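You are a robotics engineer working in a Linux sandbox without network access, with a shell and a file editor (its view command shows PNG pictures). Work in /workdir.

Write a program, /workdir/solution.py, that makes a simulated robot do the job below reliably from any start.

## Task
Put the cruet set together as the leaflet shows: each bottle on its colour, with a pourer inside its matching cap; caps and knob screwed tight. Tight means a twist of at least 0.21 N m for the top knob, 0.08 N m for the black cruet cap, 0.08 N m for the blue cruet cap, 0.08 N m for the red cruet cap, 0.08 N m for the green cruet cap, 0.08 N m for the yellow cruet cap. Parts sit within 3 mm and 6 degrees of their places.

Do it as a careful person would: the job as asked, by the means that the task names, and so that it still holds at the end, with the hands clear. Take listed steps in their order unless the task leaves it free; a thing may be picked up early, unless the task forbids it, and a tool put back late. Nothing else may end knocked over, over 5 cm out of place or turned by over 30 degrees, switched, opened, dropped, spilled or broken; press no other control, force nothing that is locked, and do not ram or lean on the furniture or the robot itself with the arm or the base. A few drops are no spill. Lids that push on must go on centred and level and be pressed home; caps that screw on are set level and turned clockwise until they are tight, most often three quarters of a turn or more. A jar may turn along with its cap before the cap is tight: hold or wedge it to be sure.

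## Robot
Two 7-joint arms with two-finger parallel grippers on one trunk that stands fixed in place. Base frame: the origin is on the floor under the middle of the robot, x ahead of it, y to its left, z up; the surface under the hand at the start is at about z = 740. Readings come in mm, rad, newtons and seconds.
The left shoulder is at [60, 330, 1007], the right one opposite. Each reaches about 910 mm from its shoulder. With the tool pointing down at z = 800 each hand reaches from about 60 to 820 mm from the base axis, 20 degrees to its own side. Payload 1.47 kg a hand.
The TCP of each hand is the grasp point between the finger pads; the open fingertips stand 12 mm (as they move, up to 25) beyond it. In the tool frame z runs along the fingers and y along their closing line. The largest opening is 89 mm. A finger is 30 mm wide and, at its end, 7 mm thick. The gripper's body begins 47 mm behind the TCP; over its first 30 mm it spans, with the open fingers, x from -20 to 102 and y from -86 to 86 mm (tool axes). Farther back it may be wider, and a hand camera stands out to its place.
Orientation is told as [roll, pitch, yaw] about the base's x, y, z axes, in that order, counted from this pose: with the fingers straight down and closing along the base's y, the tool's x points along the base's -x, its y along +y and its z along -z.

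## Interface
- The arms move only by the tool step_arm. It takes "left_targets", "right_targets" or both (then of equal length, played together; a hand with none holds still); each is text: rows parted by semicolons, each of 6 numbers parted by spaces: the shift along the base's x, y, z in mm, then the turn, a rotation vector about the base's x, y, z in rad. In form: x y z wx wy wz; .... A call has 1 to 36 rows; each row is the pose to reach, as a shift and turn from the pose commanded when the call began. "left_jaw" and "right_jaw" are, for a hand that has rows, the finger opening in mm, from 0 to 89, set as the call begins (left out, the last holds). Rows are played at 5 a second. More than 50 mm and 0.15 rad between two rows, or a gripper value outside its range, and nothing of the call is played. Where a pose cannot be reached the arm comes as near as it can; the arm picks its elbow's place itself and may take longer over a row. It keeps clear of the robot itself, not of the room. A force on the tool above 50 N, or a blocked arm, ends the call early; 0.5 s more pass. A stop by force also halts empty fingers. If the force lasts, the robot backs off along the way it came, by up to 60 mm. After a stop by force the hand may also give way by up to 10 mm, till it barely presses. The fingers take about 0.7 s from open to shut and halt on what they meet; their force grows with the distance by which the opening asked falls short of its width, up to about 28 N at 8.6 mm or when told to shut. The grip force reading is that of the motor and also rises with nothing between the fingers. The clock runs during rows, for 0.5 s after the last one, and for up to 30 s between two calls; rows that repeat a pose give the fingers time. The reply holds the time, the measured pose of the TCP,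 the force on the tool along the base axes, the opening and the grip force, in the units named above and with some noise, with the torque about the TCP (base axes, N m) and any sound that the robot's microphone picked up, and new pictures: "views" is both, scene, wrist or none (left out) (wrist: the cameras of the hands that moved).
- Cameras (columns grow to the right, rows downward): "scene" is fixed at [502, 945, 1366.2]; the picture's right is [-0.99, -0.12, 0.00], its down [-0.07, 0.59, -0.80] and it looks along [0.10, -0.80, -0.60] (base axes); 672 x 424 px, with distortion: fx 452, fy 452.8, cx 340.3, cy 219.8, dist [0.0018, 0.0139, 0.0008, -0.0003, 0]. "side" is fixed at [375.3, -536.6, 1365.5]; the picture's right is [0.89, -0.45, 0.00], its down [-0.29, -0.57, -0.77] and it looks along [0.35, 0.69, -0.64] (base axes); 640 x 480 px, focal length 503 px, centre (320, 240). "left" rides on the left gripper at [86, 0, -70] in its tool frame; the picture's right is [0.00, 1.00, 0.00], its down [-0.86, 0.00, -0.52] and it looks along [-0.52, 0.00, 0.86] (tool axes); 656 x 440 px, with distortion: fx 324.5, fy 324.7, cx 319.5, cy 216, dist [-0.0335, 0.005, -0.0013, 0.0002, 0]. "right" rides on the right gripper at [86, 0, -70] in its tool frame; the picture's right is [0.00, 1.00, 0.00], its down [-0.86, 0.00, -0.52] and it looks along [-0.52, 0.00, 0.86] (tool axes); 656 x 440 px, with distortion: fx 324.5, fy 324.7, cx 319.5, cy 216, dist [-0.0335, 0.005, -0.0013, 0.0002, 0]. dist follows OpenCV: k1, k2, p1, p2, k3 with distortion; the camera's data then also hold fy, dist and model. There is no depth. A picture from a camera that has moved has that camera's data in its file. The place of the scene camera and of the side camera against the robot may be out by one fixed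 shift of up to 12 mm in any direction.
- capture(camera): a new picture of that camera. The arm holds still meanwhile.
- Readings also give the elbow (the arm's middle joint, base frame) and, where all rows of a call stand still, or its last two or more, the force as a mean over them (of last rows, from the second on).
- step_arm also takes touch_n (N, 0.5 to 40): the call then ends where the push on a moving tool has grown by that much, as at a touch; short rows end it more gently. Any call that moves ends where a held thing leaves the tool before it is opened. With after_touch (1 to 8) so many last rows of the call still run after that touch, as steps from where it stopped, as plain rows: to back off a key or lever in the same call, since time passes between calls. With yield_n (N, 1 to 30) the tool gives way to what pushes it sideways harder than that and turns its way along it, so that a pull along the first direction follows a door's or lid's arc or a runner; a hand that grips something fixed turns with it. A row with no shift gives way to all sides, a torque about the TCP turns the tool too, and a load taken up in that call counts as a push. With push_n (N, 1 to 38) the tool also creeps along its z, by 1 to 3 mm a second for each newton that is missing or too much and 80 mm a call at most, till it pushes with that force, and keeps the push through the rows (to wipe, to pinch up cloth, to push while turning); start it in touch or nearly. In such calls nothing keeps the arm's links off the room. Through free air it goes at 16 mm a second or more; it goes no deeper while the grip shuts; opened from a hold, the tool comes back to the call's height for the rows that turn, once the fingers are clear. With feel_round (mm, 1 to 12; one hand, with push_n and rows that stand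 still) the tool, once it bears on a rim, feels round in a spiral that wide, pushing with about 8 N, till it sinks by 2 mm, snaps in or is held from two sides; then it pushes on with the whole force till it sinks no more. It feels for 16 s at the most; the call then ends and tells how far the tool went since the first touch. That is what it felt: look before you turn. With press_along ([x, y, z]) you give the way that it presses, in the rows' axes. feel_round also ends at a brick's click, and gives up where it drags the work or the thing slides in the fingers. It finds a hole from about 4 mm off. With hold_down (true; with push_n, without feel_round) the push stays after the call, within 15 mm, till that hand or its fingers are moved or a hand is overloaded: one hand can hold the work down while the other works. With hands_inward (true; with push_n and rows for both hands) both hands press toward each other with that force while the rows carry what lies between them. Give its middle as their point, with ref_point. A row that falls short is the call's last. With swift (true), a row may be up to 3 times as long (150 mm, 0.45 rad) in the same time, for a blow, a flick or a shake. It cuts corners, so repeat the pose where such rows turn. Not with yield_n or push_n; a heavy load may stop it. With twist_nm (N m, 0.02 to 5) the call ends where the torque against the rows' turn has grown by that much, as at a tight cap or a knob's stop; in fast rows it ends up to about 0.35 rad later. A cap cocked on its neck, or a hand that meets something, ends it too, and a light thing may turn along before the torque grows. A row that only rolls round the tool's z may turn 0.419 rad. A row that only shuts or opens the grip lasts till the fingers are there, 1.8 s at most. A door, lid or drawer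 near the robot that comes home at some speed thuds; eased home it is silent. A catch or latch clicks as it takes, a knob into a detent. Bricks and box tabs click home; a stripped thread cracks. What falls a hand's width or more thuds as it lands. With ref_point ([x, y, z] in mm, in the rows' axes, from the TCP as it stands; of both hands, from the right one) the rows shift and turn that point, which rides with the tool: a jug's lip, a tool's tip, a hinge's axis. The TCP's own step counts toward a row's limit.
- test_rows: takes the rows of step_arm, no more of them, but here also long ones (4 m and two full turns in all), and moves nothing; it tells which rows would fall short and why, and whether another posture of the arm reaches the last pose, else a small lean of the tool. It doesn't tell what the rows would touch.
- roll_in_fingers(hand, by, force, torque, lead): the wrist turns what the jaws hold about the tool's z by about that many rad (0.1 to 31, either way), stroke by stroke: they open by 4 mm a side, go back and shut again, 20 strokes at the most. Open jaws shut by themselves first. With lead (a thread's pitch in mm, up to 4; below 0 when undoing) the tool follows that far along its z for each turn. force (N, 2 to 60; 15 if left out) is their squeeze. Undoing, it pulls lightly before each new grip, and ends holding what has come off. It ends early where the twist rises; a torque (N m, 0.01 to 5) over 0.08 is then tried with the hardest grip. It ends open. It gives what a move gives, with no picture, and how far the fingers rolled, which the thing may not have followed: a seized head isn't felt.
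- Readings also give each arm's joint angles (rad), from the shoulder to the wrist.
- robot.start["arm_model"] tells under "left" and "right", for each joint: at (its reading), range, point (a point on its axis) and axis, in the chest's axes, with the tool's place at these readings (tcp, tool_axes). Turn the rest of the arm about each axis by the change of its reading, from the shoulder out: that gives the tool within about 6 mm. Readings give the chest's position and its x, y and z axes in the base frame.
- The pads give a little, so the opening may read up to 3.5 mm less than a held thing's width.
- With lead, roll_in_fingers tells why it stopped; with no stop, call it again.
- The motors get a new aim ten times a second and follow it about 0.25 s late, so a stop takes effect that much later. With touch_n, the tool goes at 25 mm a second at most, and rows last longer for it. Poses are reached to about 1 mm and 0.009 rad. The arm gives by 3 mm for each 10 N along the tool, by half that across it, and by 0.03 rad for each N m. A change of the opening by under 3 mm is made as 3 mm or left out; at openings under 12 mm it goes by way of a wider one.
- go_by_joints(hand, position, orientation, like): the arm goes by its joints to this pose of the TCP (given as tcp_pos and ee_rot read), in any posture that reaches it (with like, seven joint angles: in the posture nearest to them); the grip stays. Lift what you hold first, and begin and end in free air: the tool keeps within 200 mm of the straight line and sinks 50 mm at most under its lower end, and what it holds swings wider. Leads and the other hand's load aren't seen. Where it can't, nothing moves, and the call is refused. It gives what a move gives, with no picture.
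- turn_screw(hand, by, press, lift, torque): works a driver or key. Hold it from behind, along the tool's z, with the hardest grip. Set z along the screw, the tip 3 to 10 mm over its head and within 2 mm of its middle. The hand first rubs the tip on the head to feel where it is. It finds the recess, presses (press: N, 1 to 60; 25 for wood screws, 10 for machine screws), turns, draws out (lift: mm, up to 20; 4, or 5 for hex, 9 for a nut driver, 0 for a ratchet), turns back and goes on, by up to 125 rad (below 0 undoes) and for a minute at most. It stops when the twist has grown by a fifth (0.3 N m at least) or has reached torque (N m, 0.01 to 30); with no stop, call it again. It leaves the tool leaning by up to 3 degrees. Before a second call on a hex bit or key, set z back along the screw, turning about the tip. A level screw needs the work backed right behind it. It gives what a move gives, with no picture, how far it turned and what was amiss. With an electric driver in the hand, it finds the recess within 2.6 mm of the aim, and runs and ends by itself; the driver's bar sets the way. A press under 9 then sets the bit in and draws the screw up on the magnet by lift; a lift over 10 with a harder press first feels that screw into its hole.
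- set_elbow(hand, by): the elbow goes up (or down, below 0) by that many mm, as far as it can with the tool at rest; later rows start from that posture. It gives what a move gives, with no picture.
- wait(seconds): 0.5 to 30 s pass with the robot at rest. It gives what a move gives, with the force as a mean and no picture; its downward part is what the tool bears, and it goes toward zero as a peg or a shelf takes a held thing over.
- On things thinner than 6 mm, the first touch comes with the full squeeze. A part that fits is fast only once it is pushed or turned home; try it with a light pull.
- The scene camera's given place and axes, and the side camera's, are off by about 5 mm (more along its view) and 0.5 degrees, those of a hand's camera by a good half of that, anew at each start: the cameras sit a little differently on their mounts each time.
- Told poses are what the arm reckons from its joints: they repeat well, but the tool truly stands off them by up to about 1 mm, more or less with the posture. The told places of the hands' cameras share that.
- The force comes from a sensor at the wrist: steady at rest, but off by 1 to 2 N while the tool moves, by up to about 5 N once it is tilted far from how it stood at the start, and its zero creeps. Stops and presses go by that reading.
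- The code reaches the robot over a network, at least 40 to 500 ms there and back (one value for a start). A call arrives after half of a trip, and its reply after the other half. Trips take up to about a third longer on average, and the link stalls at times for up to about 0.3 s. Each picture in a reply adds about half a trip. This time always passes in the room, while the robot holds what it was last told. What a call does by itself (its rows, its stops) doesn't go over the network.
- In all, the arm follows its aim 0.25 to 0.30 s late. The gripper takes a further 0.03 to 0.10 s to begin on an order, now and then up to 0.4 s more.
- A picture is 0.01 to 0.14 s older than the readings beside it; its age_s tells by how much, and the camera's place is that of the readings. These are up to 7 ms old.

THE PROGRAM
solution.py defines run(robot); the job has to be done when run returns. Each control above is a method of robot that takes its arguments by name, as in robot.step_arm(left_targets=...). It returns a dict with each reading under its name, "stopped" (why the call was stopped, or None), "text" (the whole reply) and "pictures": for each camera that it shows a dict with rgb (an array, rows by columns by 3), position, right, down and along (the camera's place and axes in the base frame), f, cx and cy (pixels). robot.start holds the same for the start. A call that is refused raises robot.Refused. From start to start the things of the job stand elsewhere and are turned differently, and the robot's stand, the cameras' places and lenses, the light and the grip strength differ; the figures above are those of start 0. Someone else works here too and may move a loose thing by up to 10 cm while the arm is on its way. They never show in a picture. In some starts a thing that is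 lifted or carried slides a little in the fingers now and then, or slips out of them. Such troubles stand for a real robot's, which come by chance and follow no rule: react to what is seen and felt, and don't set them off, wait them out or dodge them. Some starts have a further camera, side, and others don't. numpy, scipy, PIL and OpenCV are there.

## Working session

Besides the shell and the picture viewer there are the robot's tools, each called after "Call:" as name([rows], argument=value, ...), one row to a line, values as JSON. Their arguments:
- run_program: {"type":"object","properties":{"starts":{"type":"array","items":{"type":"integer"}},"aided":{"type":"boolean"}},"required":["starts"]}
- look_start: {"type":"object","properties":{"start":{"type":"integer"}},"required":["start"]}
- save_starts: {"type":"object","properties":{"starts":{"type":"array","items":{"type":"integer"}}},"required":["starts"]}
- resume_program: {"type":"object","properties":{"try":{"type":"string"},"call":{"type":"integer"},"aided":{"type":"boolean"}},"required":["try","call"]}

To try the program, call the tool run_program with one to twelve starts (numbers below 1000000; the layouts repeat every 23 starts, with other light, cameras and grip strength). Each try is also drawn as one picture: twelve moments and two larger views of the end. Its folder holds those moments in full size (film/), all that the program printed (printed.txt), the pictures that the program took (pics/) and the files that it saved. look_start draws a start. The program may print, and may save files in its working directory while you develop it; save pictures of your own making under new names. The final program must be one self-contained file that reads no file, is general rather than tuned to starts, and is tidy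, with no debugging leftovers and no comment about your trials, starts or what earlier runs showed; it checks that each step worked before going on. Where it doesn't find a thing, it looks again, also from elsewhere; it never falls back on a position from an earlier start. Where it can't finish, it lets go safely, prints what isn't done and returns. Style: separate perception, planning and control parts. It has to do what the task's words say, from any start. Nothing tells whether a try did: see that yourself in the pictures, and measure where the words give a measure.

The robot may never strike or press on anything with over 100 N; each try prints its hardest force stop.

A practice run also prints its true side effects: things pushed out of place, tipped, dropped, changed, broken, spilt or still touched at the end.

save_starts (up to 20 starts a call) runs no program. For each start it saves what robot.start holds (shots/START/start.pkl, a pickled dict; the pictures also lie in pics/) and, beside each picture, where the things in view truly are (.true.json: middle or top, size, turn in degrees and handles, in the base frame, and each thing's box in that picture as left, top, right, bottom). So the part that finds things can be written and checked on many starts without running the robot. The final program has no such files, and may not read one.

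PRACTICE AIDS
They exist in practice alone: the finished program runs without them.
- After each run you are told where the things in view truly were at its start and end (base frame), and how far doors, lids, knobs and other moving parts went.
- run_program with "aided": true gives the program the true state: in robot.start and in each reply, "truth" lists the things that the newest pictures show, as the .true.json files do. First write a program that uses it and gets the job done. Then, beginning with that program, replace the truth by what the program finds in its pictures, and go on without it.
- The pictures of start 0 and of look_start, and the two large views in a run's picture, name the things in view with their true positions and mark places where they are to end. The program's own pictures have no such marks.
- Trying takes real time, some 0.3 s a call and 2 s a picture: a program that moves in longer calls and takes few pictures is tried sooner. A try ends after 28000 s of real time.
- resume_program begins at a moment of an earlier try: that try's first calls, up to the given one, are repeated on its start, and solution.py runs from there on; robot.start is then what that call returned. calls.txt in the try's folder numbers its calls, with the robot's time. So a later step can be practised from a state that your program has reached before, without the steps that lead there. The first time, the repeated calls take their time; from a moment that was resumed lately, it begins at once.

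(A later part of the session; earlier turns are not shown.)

Call:
run_program(starts=[46,47,48,49,50,51,52,53,54,55,56,57], aided=true)

```text
start 46: the program ran to its end; ended at 2484 s after 1165 calls; force stops 0; side effects: none; picture: runs/023_start46/film.png
truly, at the start (base frame, mm): cruet stand middle [645.0, 214.0, 815.0], turned 3.0 degrees; short sleeve middle [483.0, 530.0, 768.0], turned -117.0 degrees; long sleeve middle [553.0, 571.0, 773.0], turned -62.0 degrees; ring guard middle [678.0, 412.0, 760.0], turned -87.0 degrees; black banded cruet middle [690.0, -69.0, 798.0], turned -43.0 degrees; pourer middle [456.0, -80.0, 753.0], turned -46.0 degrees; blue banded cruet middle [509.0, 32.0, 798.0], turned -87.0 degrees; pourer middle [748.0, -162.0, 763.0], turned -131.0 degrees; red banded cruet middle [683.0, 34.0, 798.0], turned 61.0 degrees; pourer middle [601.0, -48.0, 763.0], turned -7.0 degrees; green banded cruet middle [560.0, -164.0, 798.0], turned -109.0 degrees; pourer middle [797.0, -61.0, 750.0], turned 154.0 degrees; yellow banded cruet middle [606.0, 63.0, 798.0], turned -41.0 degrees; pourer middle [762.0, -102.0, 763.0], turned -141.0 degrees; top knob middle [510.0, 375.0, 763.0], turned 90.0 degrees; black cruet cap middle [441.0, -179.0, 755.0], turned -83.0 degrees
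truly, at the end (base frame, mm): cruet stand middle [411.0, 224.0, 815.0], turned 77.0 degrees; short sleeve middle [410.0, 224.0, 774.0], turned -110.0 degrees; long sleeve middle [411.0, 225.0, 845.0], turned -38.0 degrees; ring guard middle [406.0, 222.0, 802.0], turned -67.0 degrees; black banded cruet middle [466.0, 212.0, 804.0], turned -9.0 degrees; pourer middle [442.0, 273.0, 855.0], turned 50.0 degrees; blue banded cruet middle [442.0, 273.0, 804.0], turned 6.0 degrees; pourer middle [414.0, 167.0, 855.0], turned -24.0 degrees; red banded cruet middle [372.0, 269.0, 804.0], turned 157.0 degrees; pourer middle [372.0, 269.0, 855.0], turned 89.0 degrees; green banded cruet middle [358.0, 203.0, 804.0], turned 22.0 degrees; pourer middle [466.0, 211.0, 855.0], turned 60.0 degrees; yellow banded cruet middle [414.0, 167.0, 804.0], turned 40.0 degrees; pourer middle [358.0, 202.0, 855.0], turned -9.0 degrees; top knob middle [411.0, 224.0, 891.0], turned 123.0 degrees; black cruet cap middle [466.0, 212.0, 857.0], turned 26.0 degrees
Setback on trying to fit the guard: the left hand met something
The cruet set is assembled.

start 47: the program did not end by itself; ended at 57 s after 37 calls; force stops 0; side effects: none; picture: runs/023_start47/film.png
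truly, at the start (base frame, mm): cruet stand middle [609.0, 264.0, 815.0], turned -88.0 degrees; short sleeve middle [547.0, 625.0, 758.0], turned -65.0 degrees; long sleeve middle [477.0, 590.0, 783.0], turned -110.0 degrees; ring guard middle [649.0, 495.0, 760.0], turned -90.0 degrees; black banded cruet middle [497.0, -22.0, 798.0], turned -99.0 degrees; pourer middle [528.0, -86.0, 763.0], turned 171.0 degrees; blue banded cruet middle [533.0, 174.0, 761.0], turned -157.0 degrees; pourer middle [571.0, 32.0, 763.0], turned -5.0 degrees; red banded cruet middle [739.0, 116.0, 798.0], turned 103.0 degrees; pourer middle [683.0, -118.0, 763.0], turned -179.0 degrees; green banded cruet middle [731.0, -19.0, 798.0], turned 73.0 degrees; pourer middle [429.0, 36.0, 750.0], turned 99.0 degrees; yellow banded cruet middle [641.0, 79.0, 798.0], turned 145.0 degrees; pourer middle [596.0, -21.0, 763.0], turned -54.0 degrees; top knob middle [510.0, 425.0, 763.0], turned 90.0 degrees; black cruet cap middle [555.0, -133.0, 766.0], turned 90.0 degrees
truly, at the end (base frame, mm): cruet stand middle [609.0, 264.0, 815.0], turned -88.0 degrees; short sleeve middle [547.0, 625.0, 758.0], turned -65.0 degrees; long sleeve middle [477.0, 590.0, 783.0], turned -110.0 degrees; ring guard middle [649.0, 495.0, 760.0], turned -90.0 degrees; black banded cruet middle [497.0, -22.0, 798.0], turned -99.0 degrees; pourer middle [528.0, -86.0, 763.0], turned 171.0 degrees; blue banded cruet middle [533.0, 174.0, 761.0], turned -157.0 degrees; pourer middle [571.0, 32.0, 763.0], turned -5.0 degrees; red banded cruet middle [739.0, 116.0, 798.0], turned 103.0 degrees; pourer middle [683.0, -118.0, 763.0], turned -179.0 degrees; green banded cruet middle [731.0, -19.0, 798.0], turned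 73.0 degrees; pourer middle [429.0, 36.0, 750.0], turned 99.0 degrees; yellow banded cruet middle [641.0, 79.0, 798.0], turned 145.0 degrees; pourer middle [596.0, -21.0, 763.0], turned -54.0 degrees; top knob middle [510.0, 425.0, 763.0], turned 90.0 degrees; black cruet cap middle [555.0, -133.0, 766.0], turned 90.0 degrees

start 48: the program ran to its end; ended at 3292 s after 1481 calls; force stops 0; side effects: cruet base is still touched; cruet knob is still touched; picture: runs/023_start48/film.png
truly, at the start (base frame, mm): cruet stand middle [593.0, 252.0, 815.0], turned -93.0 degrees; short sleeve middle [455.0, 640.0, 758.0], turned -13.0 degrees; long sleeve middle [534.0, 625.0, 773.0], turned 49.0 degrees; ring guard middle [667.0, 568.0, 760.0], turned 180.0 degrees; black banded cruet middle [665.0, 5.0, 798.0], turned -90.0 degrees; pourer middle [805.0, -3.0, 750.0], turned -69.0 degrees; blue banded cruet middle [542.0, 76.0, 798.0], turned 77.0 degrees; pourer middle [434.0, -30.0, 750.0], turned 146.0 degrees; red banded cruet middle [739.0, 191.0, 788.0], turned -148.0 degrees; pourer middle [636.0, -48.0, 763.0], turned -34.0 degrees; green banded cruet middle [565.0, 5.0, 798.0], turned -90.0 degrees; pourer middle [722.0, -19.0, 763.0], turned -59.0 degrees; yellow banded cruet middle [624.0, 108.0, 798.0], turned -58.0 degrees; pourer middle [710.0, -67.0, 763.0], turned 92.0 degrees; top knob middle [510.0, 425.0, 763.0], turned 90.0 degrees; black cruet cap middle [441.0, -135.0, 755.0], turned 96.0 degrees
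truly, at the end (base frame, mm): cruet stand middle [429.0, 227.0, 818.0], turned -97.0 degrees; short sleeve middle [429.0, 229.0, 777.0], turned -169.0 degrees; long sleeve middle [428.0, 225.0, 848.0], turned 5.0 degrees; ring guard middle [434.0, 229.0, 805.0], turned 117.0 degrees; black banded cruet middle [371.0, 234.0, 807.0], turned -96.0 degrees; pourer middle [370.0, 232.0, 858.0], turned 163.0 degrees; blue banded cruet middle [404.0, 175.0, 806.0], turned 138.0 degrees; pourer middle [417.0, 282.0, 860.0], turned 88.0 degrees; red banded cruet middle [471.0, 188.0, 807.0], turned -165.0 degrees; pourer middle [404.0, 173.0, 856.0], turned 16.0 degrees; green banded cruet middle [479.0, 255.0, 809.0], turned -90.0 degrees; pourer middle [470.0, 186.0, 857.0], turned -59.0 degrees; yellow banded cruet middle [417.0, 284.0, 810.0], turned -121.0 degrees; pourer middle [479.0, 253.0, 860.0], turned 72.0 degrees; top knob middle [428.0, 224.0, 894.0], turned 12.0 degrees; black cruet cap middle [370.0, 232.0, 859.0], turned 114.0 degrees
Setback on trying to fit the short sleeve: the short sleeve slipped
Setback on trying to fit the blue bottle: the blue bottle slipped
Setback on trying to fit the pourer: the pourer sat askew
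The cruet set is assembled.
  raise Setback(f"{self.side} arm: {trouble.split(';')[0]}")
<run_path>.Setback: left arm: stopped in row 2 (left hand): the held thing left the tool

start 49: the program ran to its end; ended at 2494 s after 1215 calls; force stops 0; side effects: none; picture: runs/023_start49/film.png
truly, at the start (base frame, mm): cruet stand middle [591.0, 204.0, 815.0], turned -91.0 degrees; short sleeve middle [563.0, 588.0, 749.0], turned -1.0 degrees; long sleeve middle [529.0, 570.0, 773.0], turned 149.0 degrees; ring guard middle [667.0, 408.0, 760.0], turned -6.0 degrees; black banded cruet middle [713.0, -63.0, 798.0], turned -23.0 degrees; pourer middle [696.0, -8.0, 763.0], turned -139.0 degrees; blue banded cruet middle [515.0, 30.0, 798.0], turned -90.0 degrees; pourer middle [517.0, -53.0, 763.0], turned 90.0 degrees; red banded cruet middle [726.0, 95.0, 788.0], turned -91.0 degrees; pourer middle [609.0, -196.0, 763.0], turned -4.0 degrees; green banded cruet middle [568.0, -55.0, 798.0], turned 108.0 degrees; pourer middle [675.0, -120.0, 763.0], turned -90.0 degrees; yellow banded cruet middle [649.0, 66.0, 798.0], turned -1.0 degrees; pourer middle [623.0, -73.0, 763.0], turned 85.0 degrees; top knob middle [533.0, 372.0, 763.0], turned -172.0 degrees; black cruet cap middle [555.0, -183.0, 766.0], turned 90.0 degrees
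truly, at the end (base frame, mm): cruet stand middle [430.0, 225.0, 815.0], turned -67.0 degrees; short sleeve middle [431.0, 225.0, 774.0], turned 112.0 degrees; long sleeve middle [431.0, 225.0, 845.0], turned 145.0 degrees; ring guard middle [431.0, 219.0, 802.0], turned 5.0 degrees; black banded cruet middle [378.0, 203.0, 804.0], turned 29.0 degrees; blue banded cruet middle [435.0, 169.0, 804.0], turned -153.0 degrees; red banded cruet middle [489.0, 212.0, 804.0], turned -86.0 degrees; green banded cruet middle [461.0, 276.0, 804.0], turned 135.0 degrees; pourer middle [378.0, 203.0, 855.0], turned -40.0 degrees; yellow banded cruet middle [391.0, 270.0, 804.0], turned -41.0 degrees; pourer middle [489.0, 212.0, 855.0], turned 113.0 degrees; top knob middle [430.0, 225.0, 891.0], turned -172.0 degrees; black cruet cap middle [378.0, 203.0, 857.0], turned 129.0 degrees; blue cruet cap middle [435.0, 169.0, 857.0], turned 84.0 degrees; red cruet cap middle [489.0, 212.0, 857.0], turned 134.0 degrees; green cruet cap middle [461.0, 276.0, 857.0], turned -76.0 degrees
Setback on trying to fit the guard: the left hand met something
Setback on trying to fit the black cap: dropped
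The cruet set is assembled.

start 50: the program did not end by itself; ended at 48 s after 37 calls; force stops 0; side effects: none; picture: runs/023_start50/film.png
truly, at the start (base frame, mm): cruet stand middle [591.0, 159.0, 815.0], turned -85.0 degrees; short sleeve middle [629.0, 529.0, 749.0], turned 178.0 degrees; long sleeve middle [581.0, 524.0, 773.0], turned -65.0 degrees; ring guard middle [649.0, 395.0, 760.0], turned -90.0 degrees; black banded cruet middle [665.0, -86.0, 798.0], turned -88.0 degrees; pourer middle [742.0, -210.0, 763.0], turned 177.0 degrees; blue banded cruet middle [554.0, 14.0, 798.0], turned 10.0 degrees; pourer middle [708.0, -147.0, 763.0], turned -51.0 degrees; red banded cruet middle [745.0, 103.0, 788.0], turned -92.0 degrees; pourer middle [458.0, -137.0, 753.0], turned -173.0 degrees; green banded cruet middle [511.0, -94.0, 798.0], turned 101.0 degrees; pourer middle [653.0, -148.0, 763.0], turned -155.0 degrees; yellow banded cruet middle [644.0, 1.0, 798.0], turned 49.0 degrees; pourer middle [590.0, -107.0, 763.0], turned -4.0 degrees; top knob middle [510.0, 325.0, 763.0], turned 90.0 degrees; black cruet cap middle [438.0, -73.0, 755.0], turned -78.0 degrees
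truly, at the end (base frame, mm): cruet stand middle [591.0, 159.0, 815.0], turned -85.0 degrees; short sleeve middle [629.0, 529.0, 749.0], turned 178.0 degrees; long sleeve middle [581.0, 524.0, 773.0], turned -65.0 degrees; ring guard middle [649.0, 395.0, 760.0], turned -90.0 degrees; black banded cruet middle [665.0, -86.0, 798.0], turned -88.0 degrees; pourer middle [742.0, -210.0, 763.0], turned 177.0 degrees; blue banded cruet middle [554.0, 14.0, 798.0], turned 10.0 degrees; pourer middle [708.0, -147.0, 763.0], turned -51.0 degrees; red banded cruet middle [745.0, 103.0, 788.0], turned -92.0 degrees; pourer middle [458.0, -137.0, 753.0], turned -173.0 degrees; green banded cruet middle [511.0, -94.0, 798.0], turned 101.0 degrees; pourer middle [653.0, -148.0, 763.0], turned -155.0 degrees; yellow banded cruet middle [644.0, 1.0, 798.0], turned 49.0 degrees; pourer middle [590.0, -107.0, 763.0], turned -4.0 degrees; top knob middle [510.0, 325.0, 763.0], turned 90.0 degrees; black cruet cap middle [438.0, -73.0, 755.0], turned -78.0 degrees

start 51: the program did not end by itself; ended at 57 s after 37 calls; force stops 0; side effects: none; picture: runs/023_start51/film.png
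truly, at the start (base frame, mm): cruet stand middle [608.0, 260.0, 815.0], turned -5.0 degrees; short sleeve middle [505.0, 508.0, 768.0], turned -41.0 degrees; long sleeve middle [569.0, 635.0, 773.0], turned -96.0 degrees; ring guard middle [635.0, 493.0, 760.0], turned 90.0 degrees; black banded cruet middle [665.0, 5.0, 798.0], turned -90.0 degrees; pourer middle [617.0, 19.0, 763.0], turned -128.0 degrees; blue banded cruet middle [553.0, 99.0, 798.0], turned -156.0 degrees; pourer middle [487.0, 31.0, 763.0], turned 155.0 degrees; red banded cruet middle [701.0, 101.0, 798.0], turned -54.0 degrees; pourer middle [723.0, 30.0, 763.0], turned -27.0 degrees; green banded cruet middle [565.0, 5.0, 798.0], turned -90.0 degrees; pourer middle [573.0, -76.0, 763.0], turned -26.0 degrees; yellow banded cruet middle [629.0, 105.0, 798.0], turned 174.0 degrees; pourer middle [761.0, 36.0, 763.0], turned -2.0 degrees; top knob middle [510.0, 425.0, 763.0], turned 90.0 degrees; black cruet cap middle [519.0, -100.0, 766.0], turned -172.0 degrees
truly, at the end (base frame, mm): cruet stand middle [608.0, 260.0, 815.0], turned -5.0 degrees; short sleeve middle [505.0, 508.0, 768.0], turned -41.0 degrees; long sleeve middle [569.0, 635.0, 773.0], turned -96.0 degrees; ring guard middle [635.0, 493.0, 760.0], turned 90.0 degrees; black banded cruet middle [665.0, 5.0, 798.0], turned -90.0 degrees; pourer middle [617.0, 19.0, 763.0], turned -128.0 degrees; blue banded cruet middle [553.0, 99.0, 798.0], turned -156.0 degrees; pourer middle [487.0, 31.0, 763.0], turned 155.0 degrees; red banded cruet middle [701.0, 101.0, 798.0], turned -54.0 degrees; pourer middle [723.0, 30.0, 763.0], turned -27.0 degrees; green banded cruet middle [565.0, 5.0, 798.0], turned -90.0 degrees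; pourer middle [573.0, -76.0, 763.0], turned -26.0 degrees; yellow banded cruet middle [629.0, 105.0, 798.0], turned 174.0 degrees; pourer middle [761.0, 36.0, 763.0], turned -2.0 degrees; top knob middle [510.0, 425.0, 763.0], turned 90.0 degrees; black cruet cap middle [519.0, -100.0, 766.0], turned -172.0 degrees

start 52: the program did not end by itself; ended at 70 s after 37 calls; force stops 0; side effects: none; picture: runs/023_start52/film.png
truly, at the start (base frame, mm): cruet stand middle [572.0, 102.0, 815.0], turned 75.0 degrees; short sleeve middle [672.0, 304.0, 768.0], turned 103.0 degrees; long sleeve middle [557.0, 378.0, 783.0], turned -97.0 degrees; ring guard middle [687.0, 455.0, 760.0], turned 70.0 degrees; black banded cruet middle [686.0, -132.0, 798.0], turned 130.0 degrees; pourer middle [768.0, -142.0, 763.0], turned 173.0 degrees; blue banded cruet middle [565.0, -70.0, 798.0], turned -90.0 degrees; pourer middle [584.0, -237.0, 763.0], turned -121.0 degrees; red banded cruet middle [779.0, 96.0, 788.0], turned 59.0 degrees; pourer middle [538.0, -167.0, 763.0], turned 106.0 degrees; green banded cruet middle [615.0, -145.0, 798.0], turned -90.0 degrees; pourer middle [704.0, -210.0, 763.0], turned 178.0 degrees; yellow banded cruet middle [695.0, -56.0, 798.0], turned -155.0 degrees; pourer middle [792.0, -190.0, 763.0], turned -9.0 degrees; top knob middle [560.0, 275.0, 763.0], turned 90.0 degrees; black cruet cap middle [646.0, -200.0, 766.0], turned -62.0 degrees
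truly, at the end (base frame, mm): cruet stand middle [572.0, 102.0, 815.0], turned 75.0 degrees; short sleeve middle [672.0, 304.0, 768.0], turned 103.0 degrees; long sleeve middle [557.0, 378.0, 783.0], turned -97.0 degrees; ring guard middle [687.0, 455.0, 760.0], turned 70.0 degrees; black banded cruet middle [686.0, -132.0, 798.0], turned 130.0 degrees; pourer middle [768.0, -142.0, 763.0], turned 173.0 degrees; blue banded cruet middle [565.0, -70.0, 798.0], turned -90.0 degrees; pourer middle [584.0, -237.0, 763.0], turned -121.0 degrees; red banded cruet middle [779.0, 96.0, 788.0], turned 59.0 degrees; pourer middle [538.0, -167.0, 763.0], turned 106.0 degrees; green banded cruet middle [615.0, -145.0, 798.0], turned -90.0 degrees; pourer middle [704.0, -210.0, 763.0], turned 178.0 degrees; yellow banded cruet middle [695.0, -56.0, 798.0], turned -155.0 degrees; pourer middle [792.0, -190.0, 763.0], turned -9.0 degrees; top knob middle [560.0, 275.0, 763.0], turned 90.0 degrees; black cruet cap middle [646.0, -200.0, 766.0], turned -62.0 degrees

start 53: the program ran to its end; ended at 2971 s after 1290 calls; force stops 0; side effects: none; picture: runs/023_start53/film.png
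truly, at the start (base frame, mm): cruet stand middle [639.0, 201.0, 815.0], turned -101.0 degrees; short sleeve middle [500.0, 557.0, 768.0], turned -87.0 degrees; long sleeve middle [457.0, 587.0, 773.0], turned 140.0 degrees; ring guard middle [649.0, 538.0, 760.0], turned 1.0 degrees; black banded cruet middle [558.0, -204.0, 798.0], turned 120.0 degrees; pourer middle [648.0, -85.0, 763.0], turned -15.0 degrees; blue banded cruet middle [515.0, 30.0, 798.0], turned -90.0 degrees; pourer middle [613.0, -39.0, 763.0], turned -40.0 degrees; red banded cruet middle [676.0, 32.0, 798.0], turned -66.0 degrees; pourer middle [753.0, -18.0, 763.0], turned -117.0 degrees; green banded cruet middle [522.0, -74.0, 798.0], turned 174.0 degrees; pourer middle [570.0, -48.0, 763.0], turned 175.0 degrees; yellow banded cruet middle [615.0, 30.0, 798.0], turned -90.0 degrees; pourer middle [747.0, -81.0, 763.0], turned 107.0 degrees; top knob middle [510.0, 375.0, 763.0], turned 90.0 degrees; black cruet cap middle [584.0, -130.0, 766.0], turned 121.0 degrees
truly, at the end (base frame, mm): cruet stand middle [402.0, 203.0, 815.0], turned -139.0 degrees; short sleeve middle [402.0, 203.0, 774.0], turned -156.0 degrees; long sleeve middle [401.0, 202.0, 845.0], turned 74.0 degrees; ring guard middle [397.0, 201.0, 802.0], turned -67.0 degrees; black banded cruet middle [363.0, 245.0, 804.0], turned 126.0 degrees; pourer middle [460.0, 191.0, 855.0], turned -126.0 degrees; blue banded cruet middle [348.0, 181.0, 804.0], turned 122.0 degrees; pourer middle [408.0, 144.0, 855.0], turned -70.0 degrees; red banded cruet middle [408.0, 144.0, 804.0], turned -106.0 degrees; pourer middle [432.0, 252.0, 855.0], turned -179.0 degrees; green banded cruet middle [460.0, 190.0, 804.0], turned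 103.0 degrees; pourer middle [348.0, 181.0, 855.0], turned 33.0 degrees; yellow banded cruet middle [432.0, 252.0, 804.0], turned -160.0 degrees; pourer middle [364.0, 245.0, 855.0], turned 144.0 degrees; top knob middle [402.0, 203.0, 891.0], turned 13.0 degrees; black cruet cap middle [363.0, 245.0, 859.0], turned 117.0 degrees
Setback on trying to fit the pourer: the pourer sat askew
Setback on trying to fit the pourer: the pourer is not where it was
Setback on trying to fit the blue cap: dropped
Setback on trying to tighten the red cap: the right hand met something
Setback on trying to tighten the red cap: the right hand met something
Setback on trying to tighten the red cap: the right hand met something
Setback on trying to tighten the red cap: the right hand met something
Setback on trying to tighten the red cap: the right hand met something
Setback on trying to tighten the red cap: the right hand met something
Not done: tighten the red cap; tighten the green cap; tighten the yellow cap; tighten the black cap; tighten the blue cap.

start 54: the program ran to its end; ended at 2831 s after 1402 calls; force stops 0; side effects: cruet bottle2 is still touched; picture: runs/023_start54/film.png
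truly, at the start (base frame, mm): cruet stand middle [585.0, 100.0, 815.0], turned -90.0 degrees; short sleeve middle [502.0, 482.0, 749.0], turned -173.0 degrees; long sleeve middle [475.0, 478.0, 773.0], turned -176.0 degrees; ring guard middle [648.0, 307.0, 760.0], turned 92.0 degrees; black banded cruet middle [665.0, -145.0, 798.0], turned -90.0 degrees; pourer middle [633.0, -231.0, 763.0], turned 58.0 degrees; blue banded cruet middle [515.0, -70.0, 798.0], turned -90.0 degrees; pourer middle [531.0, -245.0, 763.0], turned -100.0 degrees; red banded cruet middle [733.0, 34.0, 760.0], turned -5.0 degrees; pourer middle [557.0, -288.0, 763.0], turned 143.0 degrees; green banded cruet middle [591.0, -161.0, 798.0], turned -120.0 degrees; pourer middle [634.0, -297.0, 763.0], turned 6.0 degrees; yellow banded cruet middle [615.0, -70.0, 798.0], turned -90.0 degrees; pourer middle [716.0, -192.0, 763.0], turned 104.0 degrees; top knob middle [510.0, 275.0, 763.0], turned 90.0 degrees; black cruet cap middle [481.0, -133.0, 766.0], turned 77.0 degrees
truly, at the end (base frame, mm): cruet stand middle [414.0, 70.0, 815.0], turned -58.0 degrees; short sleeve middle [414.0, 71.0, 774.0], turned -66.0 degrees; long sleeve middle [414.0, 70.0, 845.0], turned -165.0 degrees; ring guard middle [420.0, 70.0, 802.0], turned 87.0 degrees; black banded cruet middle [366.0, 39.0, 804.0], turned -22.0 degrees; pourer middle [366.0, 39.0, 855.0], turned 159.0 degrees; blue banded cruet middle [429.0, 13.0, 804.0], turned -151.0 degrees; pourer middle [429.0, 13.0, 855.0], turned -128.0 degrees; red banded cruet middle [472.0, 69.0, 805.0], turned -63.0 degrees; pourer middle [473.0, 70.0, 855.0], turned -113.0 degrees; green banded cruet middle [436.0, 124.0, 804.0], turned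 -27.0 degrees; pourer middle [371.0, 106.0, 855.0], turned 54.0 degrees; yellow banded cruet middle [371.0, 107.0, 804.0], turned -81.0 degrees; pourer middle [436.0, 124.0, 855.0], turned 152.0 degrees; top knob middle [414.0, 70.0, 891.0], turned 65.0 degrees; black cruet cap middle [366.0, 39.0, 857.0], turned 116.0 degrees
Setback on trying to fit the knob: the knob slipped
Setback on trying to fit the pourer: the pourer slipped
The cruet set is assembled.
  raise Setback(f"{self.side} arm: {trouble.split(';')[0]}")
<run_path>.Setback: left arm: stopped in row 2 (left hand): the held thing left the tool

start 55: the program ran to its end; ended at 1289 s after 578 calls; force stops 0; side effects: none; picture: runs/023_start55/film.png
truly, at the start (base frame, mm): cruet stand middle [635.0, 200.0, 815.0], turned -90.0 degrees; short sleeve middle [632.0, 472.0, 768.0], turned -58.0 degrees; long sleeve middle [661.0, 575.0, 773.0], turned 168.0 degrees; ring guard middle [745.0, 444.0, 760.0], turned 93.0 degrees; black banded cruet middle [715.0, -45.0, 798.0], turned -90.0 degrees; pourer middle [552.0, -75.0, 763.0], turned -23.0 degrees; blue banded cruet middle [565.0, 30.0, 798.0], turned -90.0 degrees; pourer middle [579.0, -19.0, 763.0], turned -60.0 degrees; red banded cruet middle [778.0, 137.0, 760.0], turned -178.0 degrees; pourer middle [525.0, -33.0, 763.0], turned 24.0 degrees; green banded cruet middle [803.0, -45.0, 798.0], turned -24.0 degrees; pourer middle [626.0, -117.0, 763.0], turned -89.0 degrees; yellow banded cruet middle [658.0, 57.0, 798.0], turned -133.0 degrees; pourer middle [634.0, -79.0, 763.0], turned 7.0 degrees; top knob middle [600.0, 362.0, 763.0], turned -157.0 degrees; black cruet cap middle [658.0, -25.0, 766.0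], turned 128.0 degrees
truly, at the end (base frame, mm): cruet stand middle [425.0, 200.0, 815.0], turned -93.0 degrees; short sleeve middle [425.0, 200.0, 774.0], turned -96.0 degrees; long sleeve middle [426.0, 200.0, 845.0], turned 83.0 degrees; ring guard middle [430.0, 197.0, 802.0], turned 50.0 degrees; black banded cruet middle [715.0, -45.0, 798.0], turned -90.0 degrees; pourer middle [552.0, -75.0, 763.0], turned -23.0 degrees; blue banded cruet middle [404.0, 146.0, 804.0], turned -138.0 degrees; pourer middle [579.0, -19.0, 763.0], turned -60.0 degrees; red banded cruet middle [471.0, 163.0, 804.0], turned 14.0 degrees; pourer middle [525.0, -33.0, 763.0], turned 24.0 degrees; green banded cruet middle [803.0, -45.0, 798.0], turned -24.0 degrees; pourer middle [626.0, -117.0, 763.0], turned -89.0 degrees; yellow banded cruet middle [658.0, 57.0, 798.0], turned -133.0 degrees; pourer middle [634.0, -79.0, 763.0], turned 7.0 degrees; top knob middle [425.0, 200.0, 891.0], turned 170.0 degrees; black cruet cap middle [658.0, -25.0, 766.0], turned 128.0 degrees
Setback on trying to fit the red bottle: the red bottle is not where it was
Setback on trying to fit the green bottle: the green bottle is not where it was
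Setback on trying to fit the green bottle: the green bottle is not where it was
Setback on trying to fit the green bottle: the green bottle is not where it was
Setback on trying to fit the green bottle: the green bottle is not where it was
Setback on trying to fit the green bottle: the green bottle is not where it was
Setback on trying to fit the green bottle: the green bottle is not where it was
Not done: fit the green bottle; fit the yellow bottle; fit the black bottle; fit the pourer; fit the pourer; fit the pourer; fit the pourer; fit the pourer; fit the blue cap; fit the red cap; fit the green cap; fit the yellow cap; fit the black cap; tighten the red cap; tighten the green cap; tighten the yellow cap; tighten the black cap; tighten the blue cap.

start 56: the program ran to its end; ended at 1845 s after 858 calls; force stops 0; side effects: none; picture: runs/023_start56/film.png
truly, at the start (base frame, mm): cruet stand middle [586.0, 315.0, 815.0], turned -91.0 degrees; short sleeve middle [482.0, 680.0, 758.0], turned -138.0 degrees; long sleeve middle [473.0, 557.0, 783.0], turned -120.0 degrees; ring guard middle [648.0, 654.0, 760.0], turned 73.0 degrees; black banded cruet middle [690.0, -54.0, 798.0], turned 122.0 degrees; pourer middle [724.0, 26.0, 763.0], turned -105.0 degrees; blue banded cruet middle [515.0, 130.0, 798.0], turned -90.0 degrees; pourer middle [468.0, 83.0, 763.0], turned 176.0 degrees; red banded cruet middle [751.0, 191.0, 788.0], turned -69.0 degrees; pourer middle [475.0, -3.0, 763.0], turned 176.0 degrees; green banded cruet middle [540.0, 60.0, 798.0], turned -159.0 degrees; pourer middle [779.0, 53.0, 751.0], turned -74.0 degrees; yellow banded cruet middle [615.0, 130.0, 798.0], turned -90.0 degrees; pourer middle [673.0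, 4.0, 763.0], turned 104.0 degrees; top knob middle [631.0, 463.0, 763.0], turned -124.0 degrees; black cruet cap middle [666.0, 96.0, 766.0], turned -93.0 degrees
truly, at the end (base frame, mm): cruet stand middle [420.0, 321.0, 815.0], turned -97.0 degrees; short sleeve middle [420.0, 321.0, 774.0], turned 165.0 degrees; long sleeve middle [420.0, 322.0, 845.0], turned -150.0 degrees; ring guard middle [424.0, 317.0, 802.0], turned 47.0 degrees; black banded cruet middle [363.0, 327.0, 804.0], turned -172.0 degrees; pourer middle [472.0, 351.0, 855.0], turned -65.0 degrees; blue banded cruet middle [396.0, 268.0, 804.0], turned -34.0 degrees; pourer middle [396.0, 268.0, 855.0], turned -120.0 degrees; red banded cruet middle [464.0, 282.0, 804.0], turned -66.0 degrees; pourer middle [419.0, 300.0, 766.0], turned -120.0 degrees; green banded cruet middle [471.0, 350.0, 804.0], turned -129.0 degrees; pourer middle [409.0, 378.0, 855.0], turned 158.0 degrees; yellow banded cruet middle [409.0, 378.0, 804.0], turned -115.0 degrees; pourer middle [464.0, 282.0, 855.0], turned 121.0 degrees; top knob middle [420.0, 321.0, 891.0], turned -165.0 degrees; black cruet cap middle [666.0, 96.0, 766.0], turned -93.0 degrees
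Setback on trying to fit the pourer: the pourer is not in its seat
Setback on trying to fit the pourer: there is no room for the hand
Setback on trying to fit the pourer: there is no room for the hand
Setback on trying to fit the pourer: the pourer is not where it was
Setback on trying to fit the pourer: there is no room for the hand
Setback on trying to fit the pourer: there is no room for the hand
Setback on trying to fit the pourer: there is no room for the hand
Not done: fit the pourer; fit the blue cap; fit the red cap; fit the green cap; fit the yellow cap; fit the black cap; tighten the red cap; tighten the green cap; tighten the yellow cap; tighten the black cap; tighten the blue cap.

start 57: the program ran to its end; ended at 1824 s after 826 calls; force stops 0; side effects: none; picture: runs/023_start57/film.png
truly, at the start (base frame, mm): cruet stand middle [707.0, 108.0, 815.0], turned 170.0 degrees; short sleeve middle [675.0, 455.0, 768.0], turned 112.0 degrees; long sleeve middle [576.0, 440.0, 783.0], turned 74.0 degrees; ring guard middle [699.0, 345.0, 760.0], turned -90.0 degrees; black banded cruet middle [715.0, -145.0, 798.0], turned -90.0 degrees; pourer middle [811.0, -237.0, 763.0], turned 19.0 degrees; blue banded cruet middle [601.0, -63.0, 798.0], turned -145.0 degrees; pourer middle [704.0, -237.0, 763.0], turned 149.0 degrees; red banded cruet middle [753.0, -53.0, 798.0], turned 89.0 degrees; pourer middle [665.0, -220.0, 763.0], turned -90.0 degrees; green banded cruet middle [530.0, -287.0, 798.0], turned -21.0 degrees; pourer middle [658.0, -152.0, 763.0], turned 39.0 degrees; yellow banded cruet middle [665.0, -70.0, 798.0], turned -90.0 degrees; pourer middle [538.0, -175.0, 763.0], turned -144.0 degrees; top knob middle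 [560.0, 275.0, 763.0], turned 90.0 degrees; black cruet cap middle [754.0, -231.0, 766.0], turned 83.0 degrees
truly, at the end (base frame, mm): cruet stand middle [426.0, 101.0, 815.0], turned 168.0 degrees; short sleeve middle [427.0, 101.0, 774.0], turned 82.0 degrees; long sleeve middle [426.0, 101.0, 845.0], turned 54.0 degrees; ring guard middle [422.0, 104.0, 802.0], turned -119.0 degrees; black banded cruet middle [438.0, 157.0, 804.0], turned -50.0 degrees; pourer middle [438.0, 157.0, 855.0], turned 48.0 degrees; blue banded cruet middle [377.0, 130.0, 804.0], turned 173.0 degrees; pourer middle [484.0, 106.0, 855.0], turned -170.0 degrees; red banded cruet middle [384.0, 61.0, 804.0], turned 150.0 degrees; pourer middle [451.0, 47.0, 855.0], turned -61.0 degrees; green banded cruet middle [451.0, 47.0, 804.0], turned 26.0 degrees; pourer middle [384.0, 61.0, 855.0], turned 140.0 degrees; yellow banded cruet middle [484.0, 106.0, 804.0], turned -56.0 degrees; pourer middle [377.0, 129.0, 855.0], turned -179.0 degrees; top knob middle [426.0, 101.0, 891.0], turned 57.0 degrees; black cruet cap middle [754.0, -231.0, 766.0], turned 83.0 degrees
Setback on trying to fit the black bottle: the black bottle slipped
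Setback on trying to fit the blue cap: the blue cap is not where it was
Setback on trying to fit the red cap: left arm: a pose is out of reach
Setback on trying to fit the red cap: left arm: a pose is out of reach
Setback on trying to fit the red cap: left arm: a pose is out of reach
Setback on trying to fit the red cap: left arm: a pose is out of reach
Setback on trying to fit the red cap: left arm: a pose is out of reach
Setback on trying to fit the red cap: left arm: a pose is out of reach
Not done: fit the red cap; fit the green cap; fit the yellow cap; fit the black cap; tighten the green cap; tighten the yellow cap; tighten the black cap; tighten the blue cap; tighten the red cap.
```

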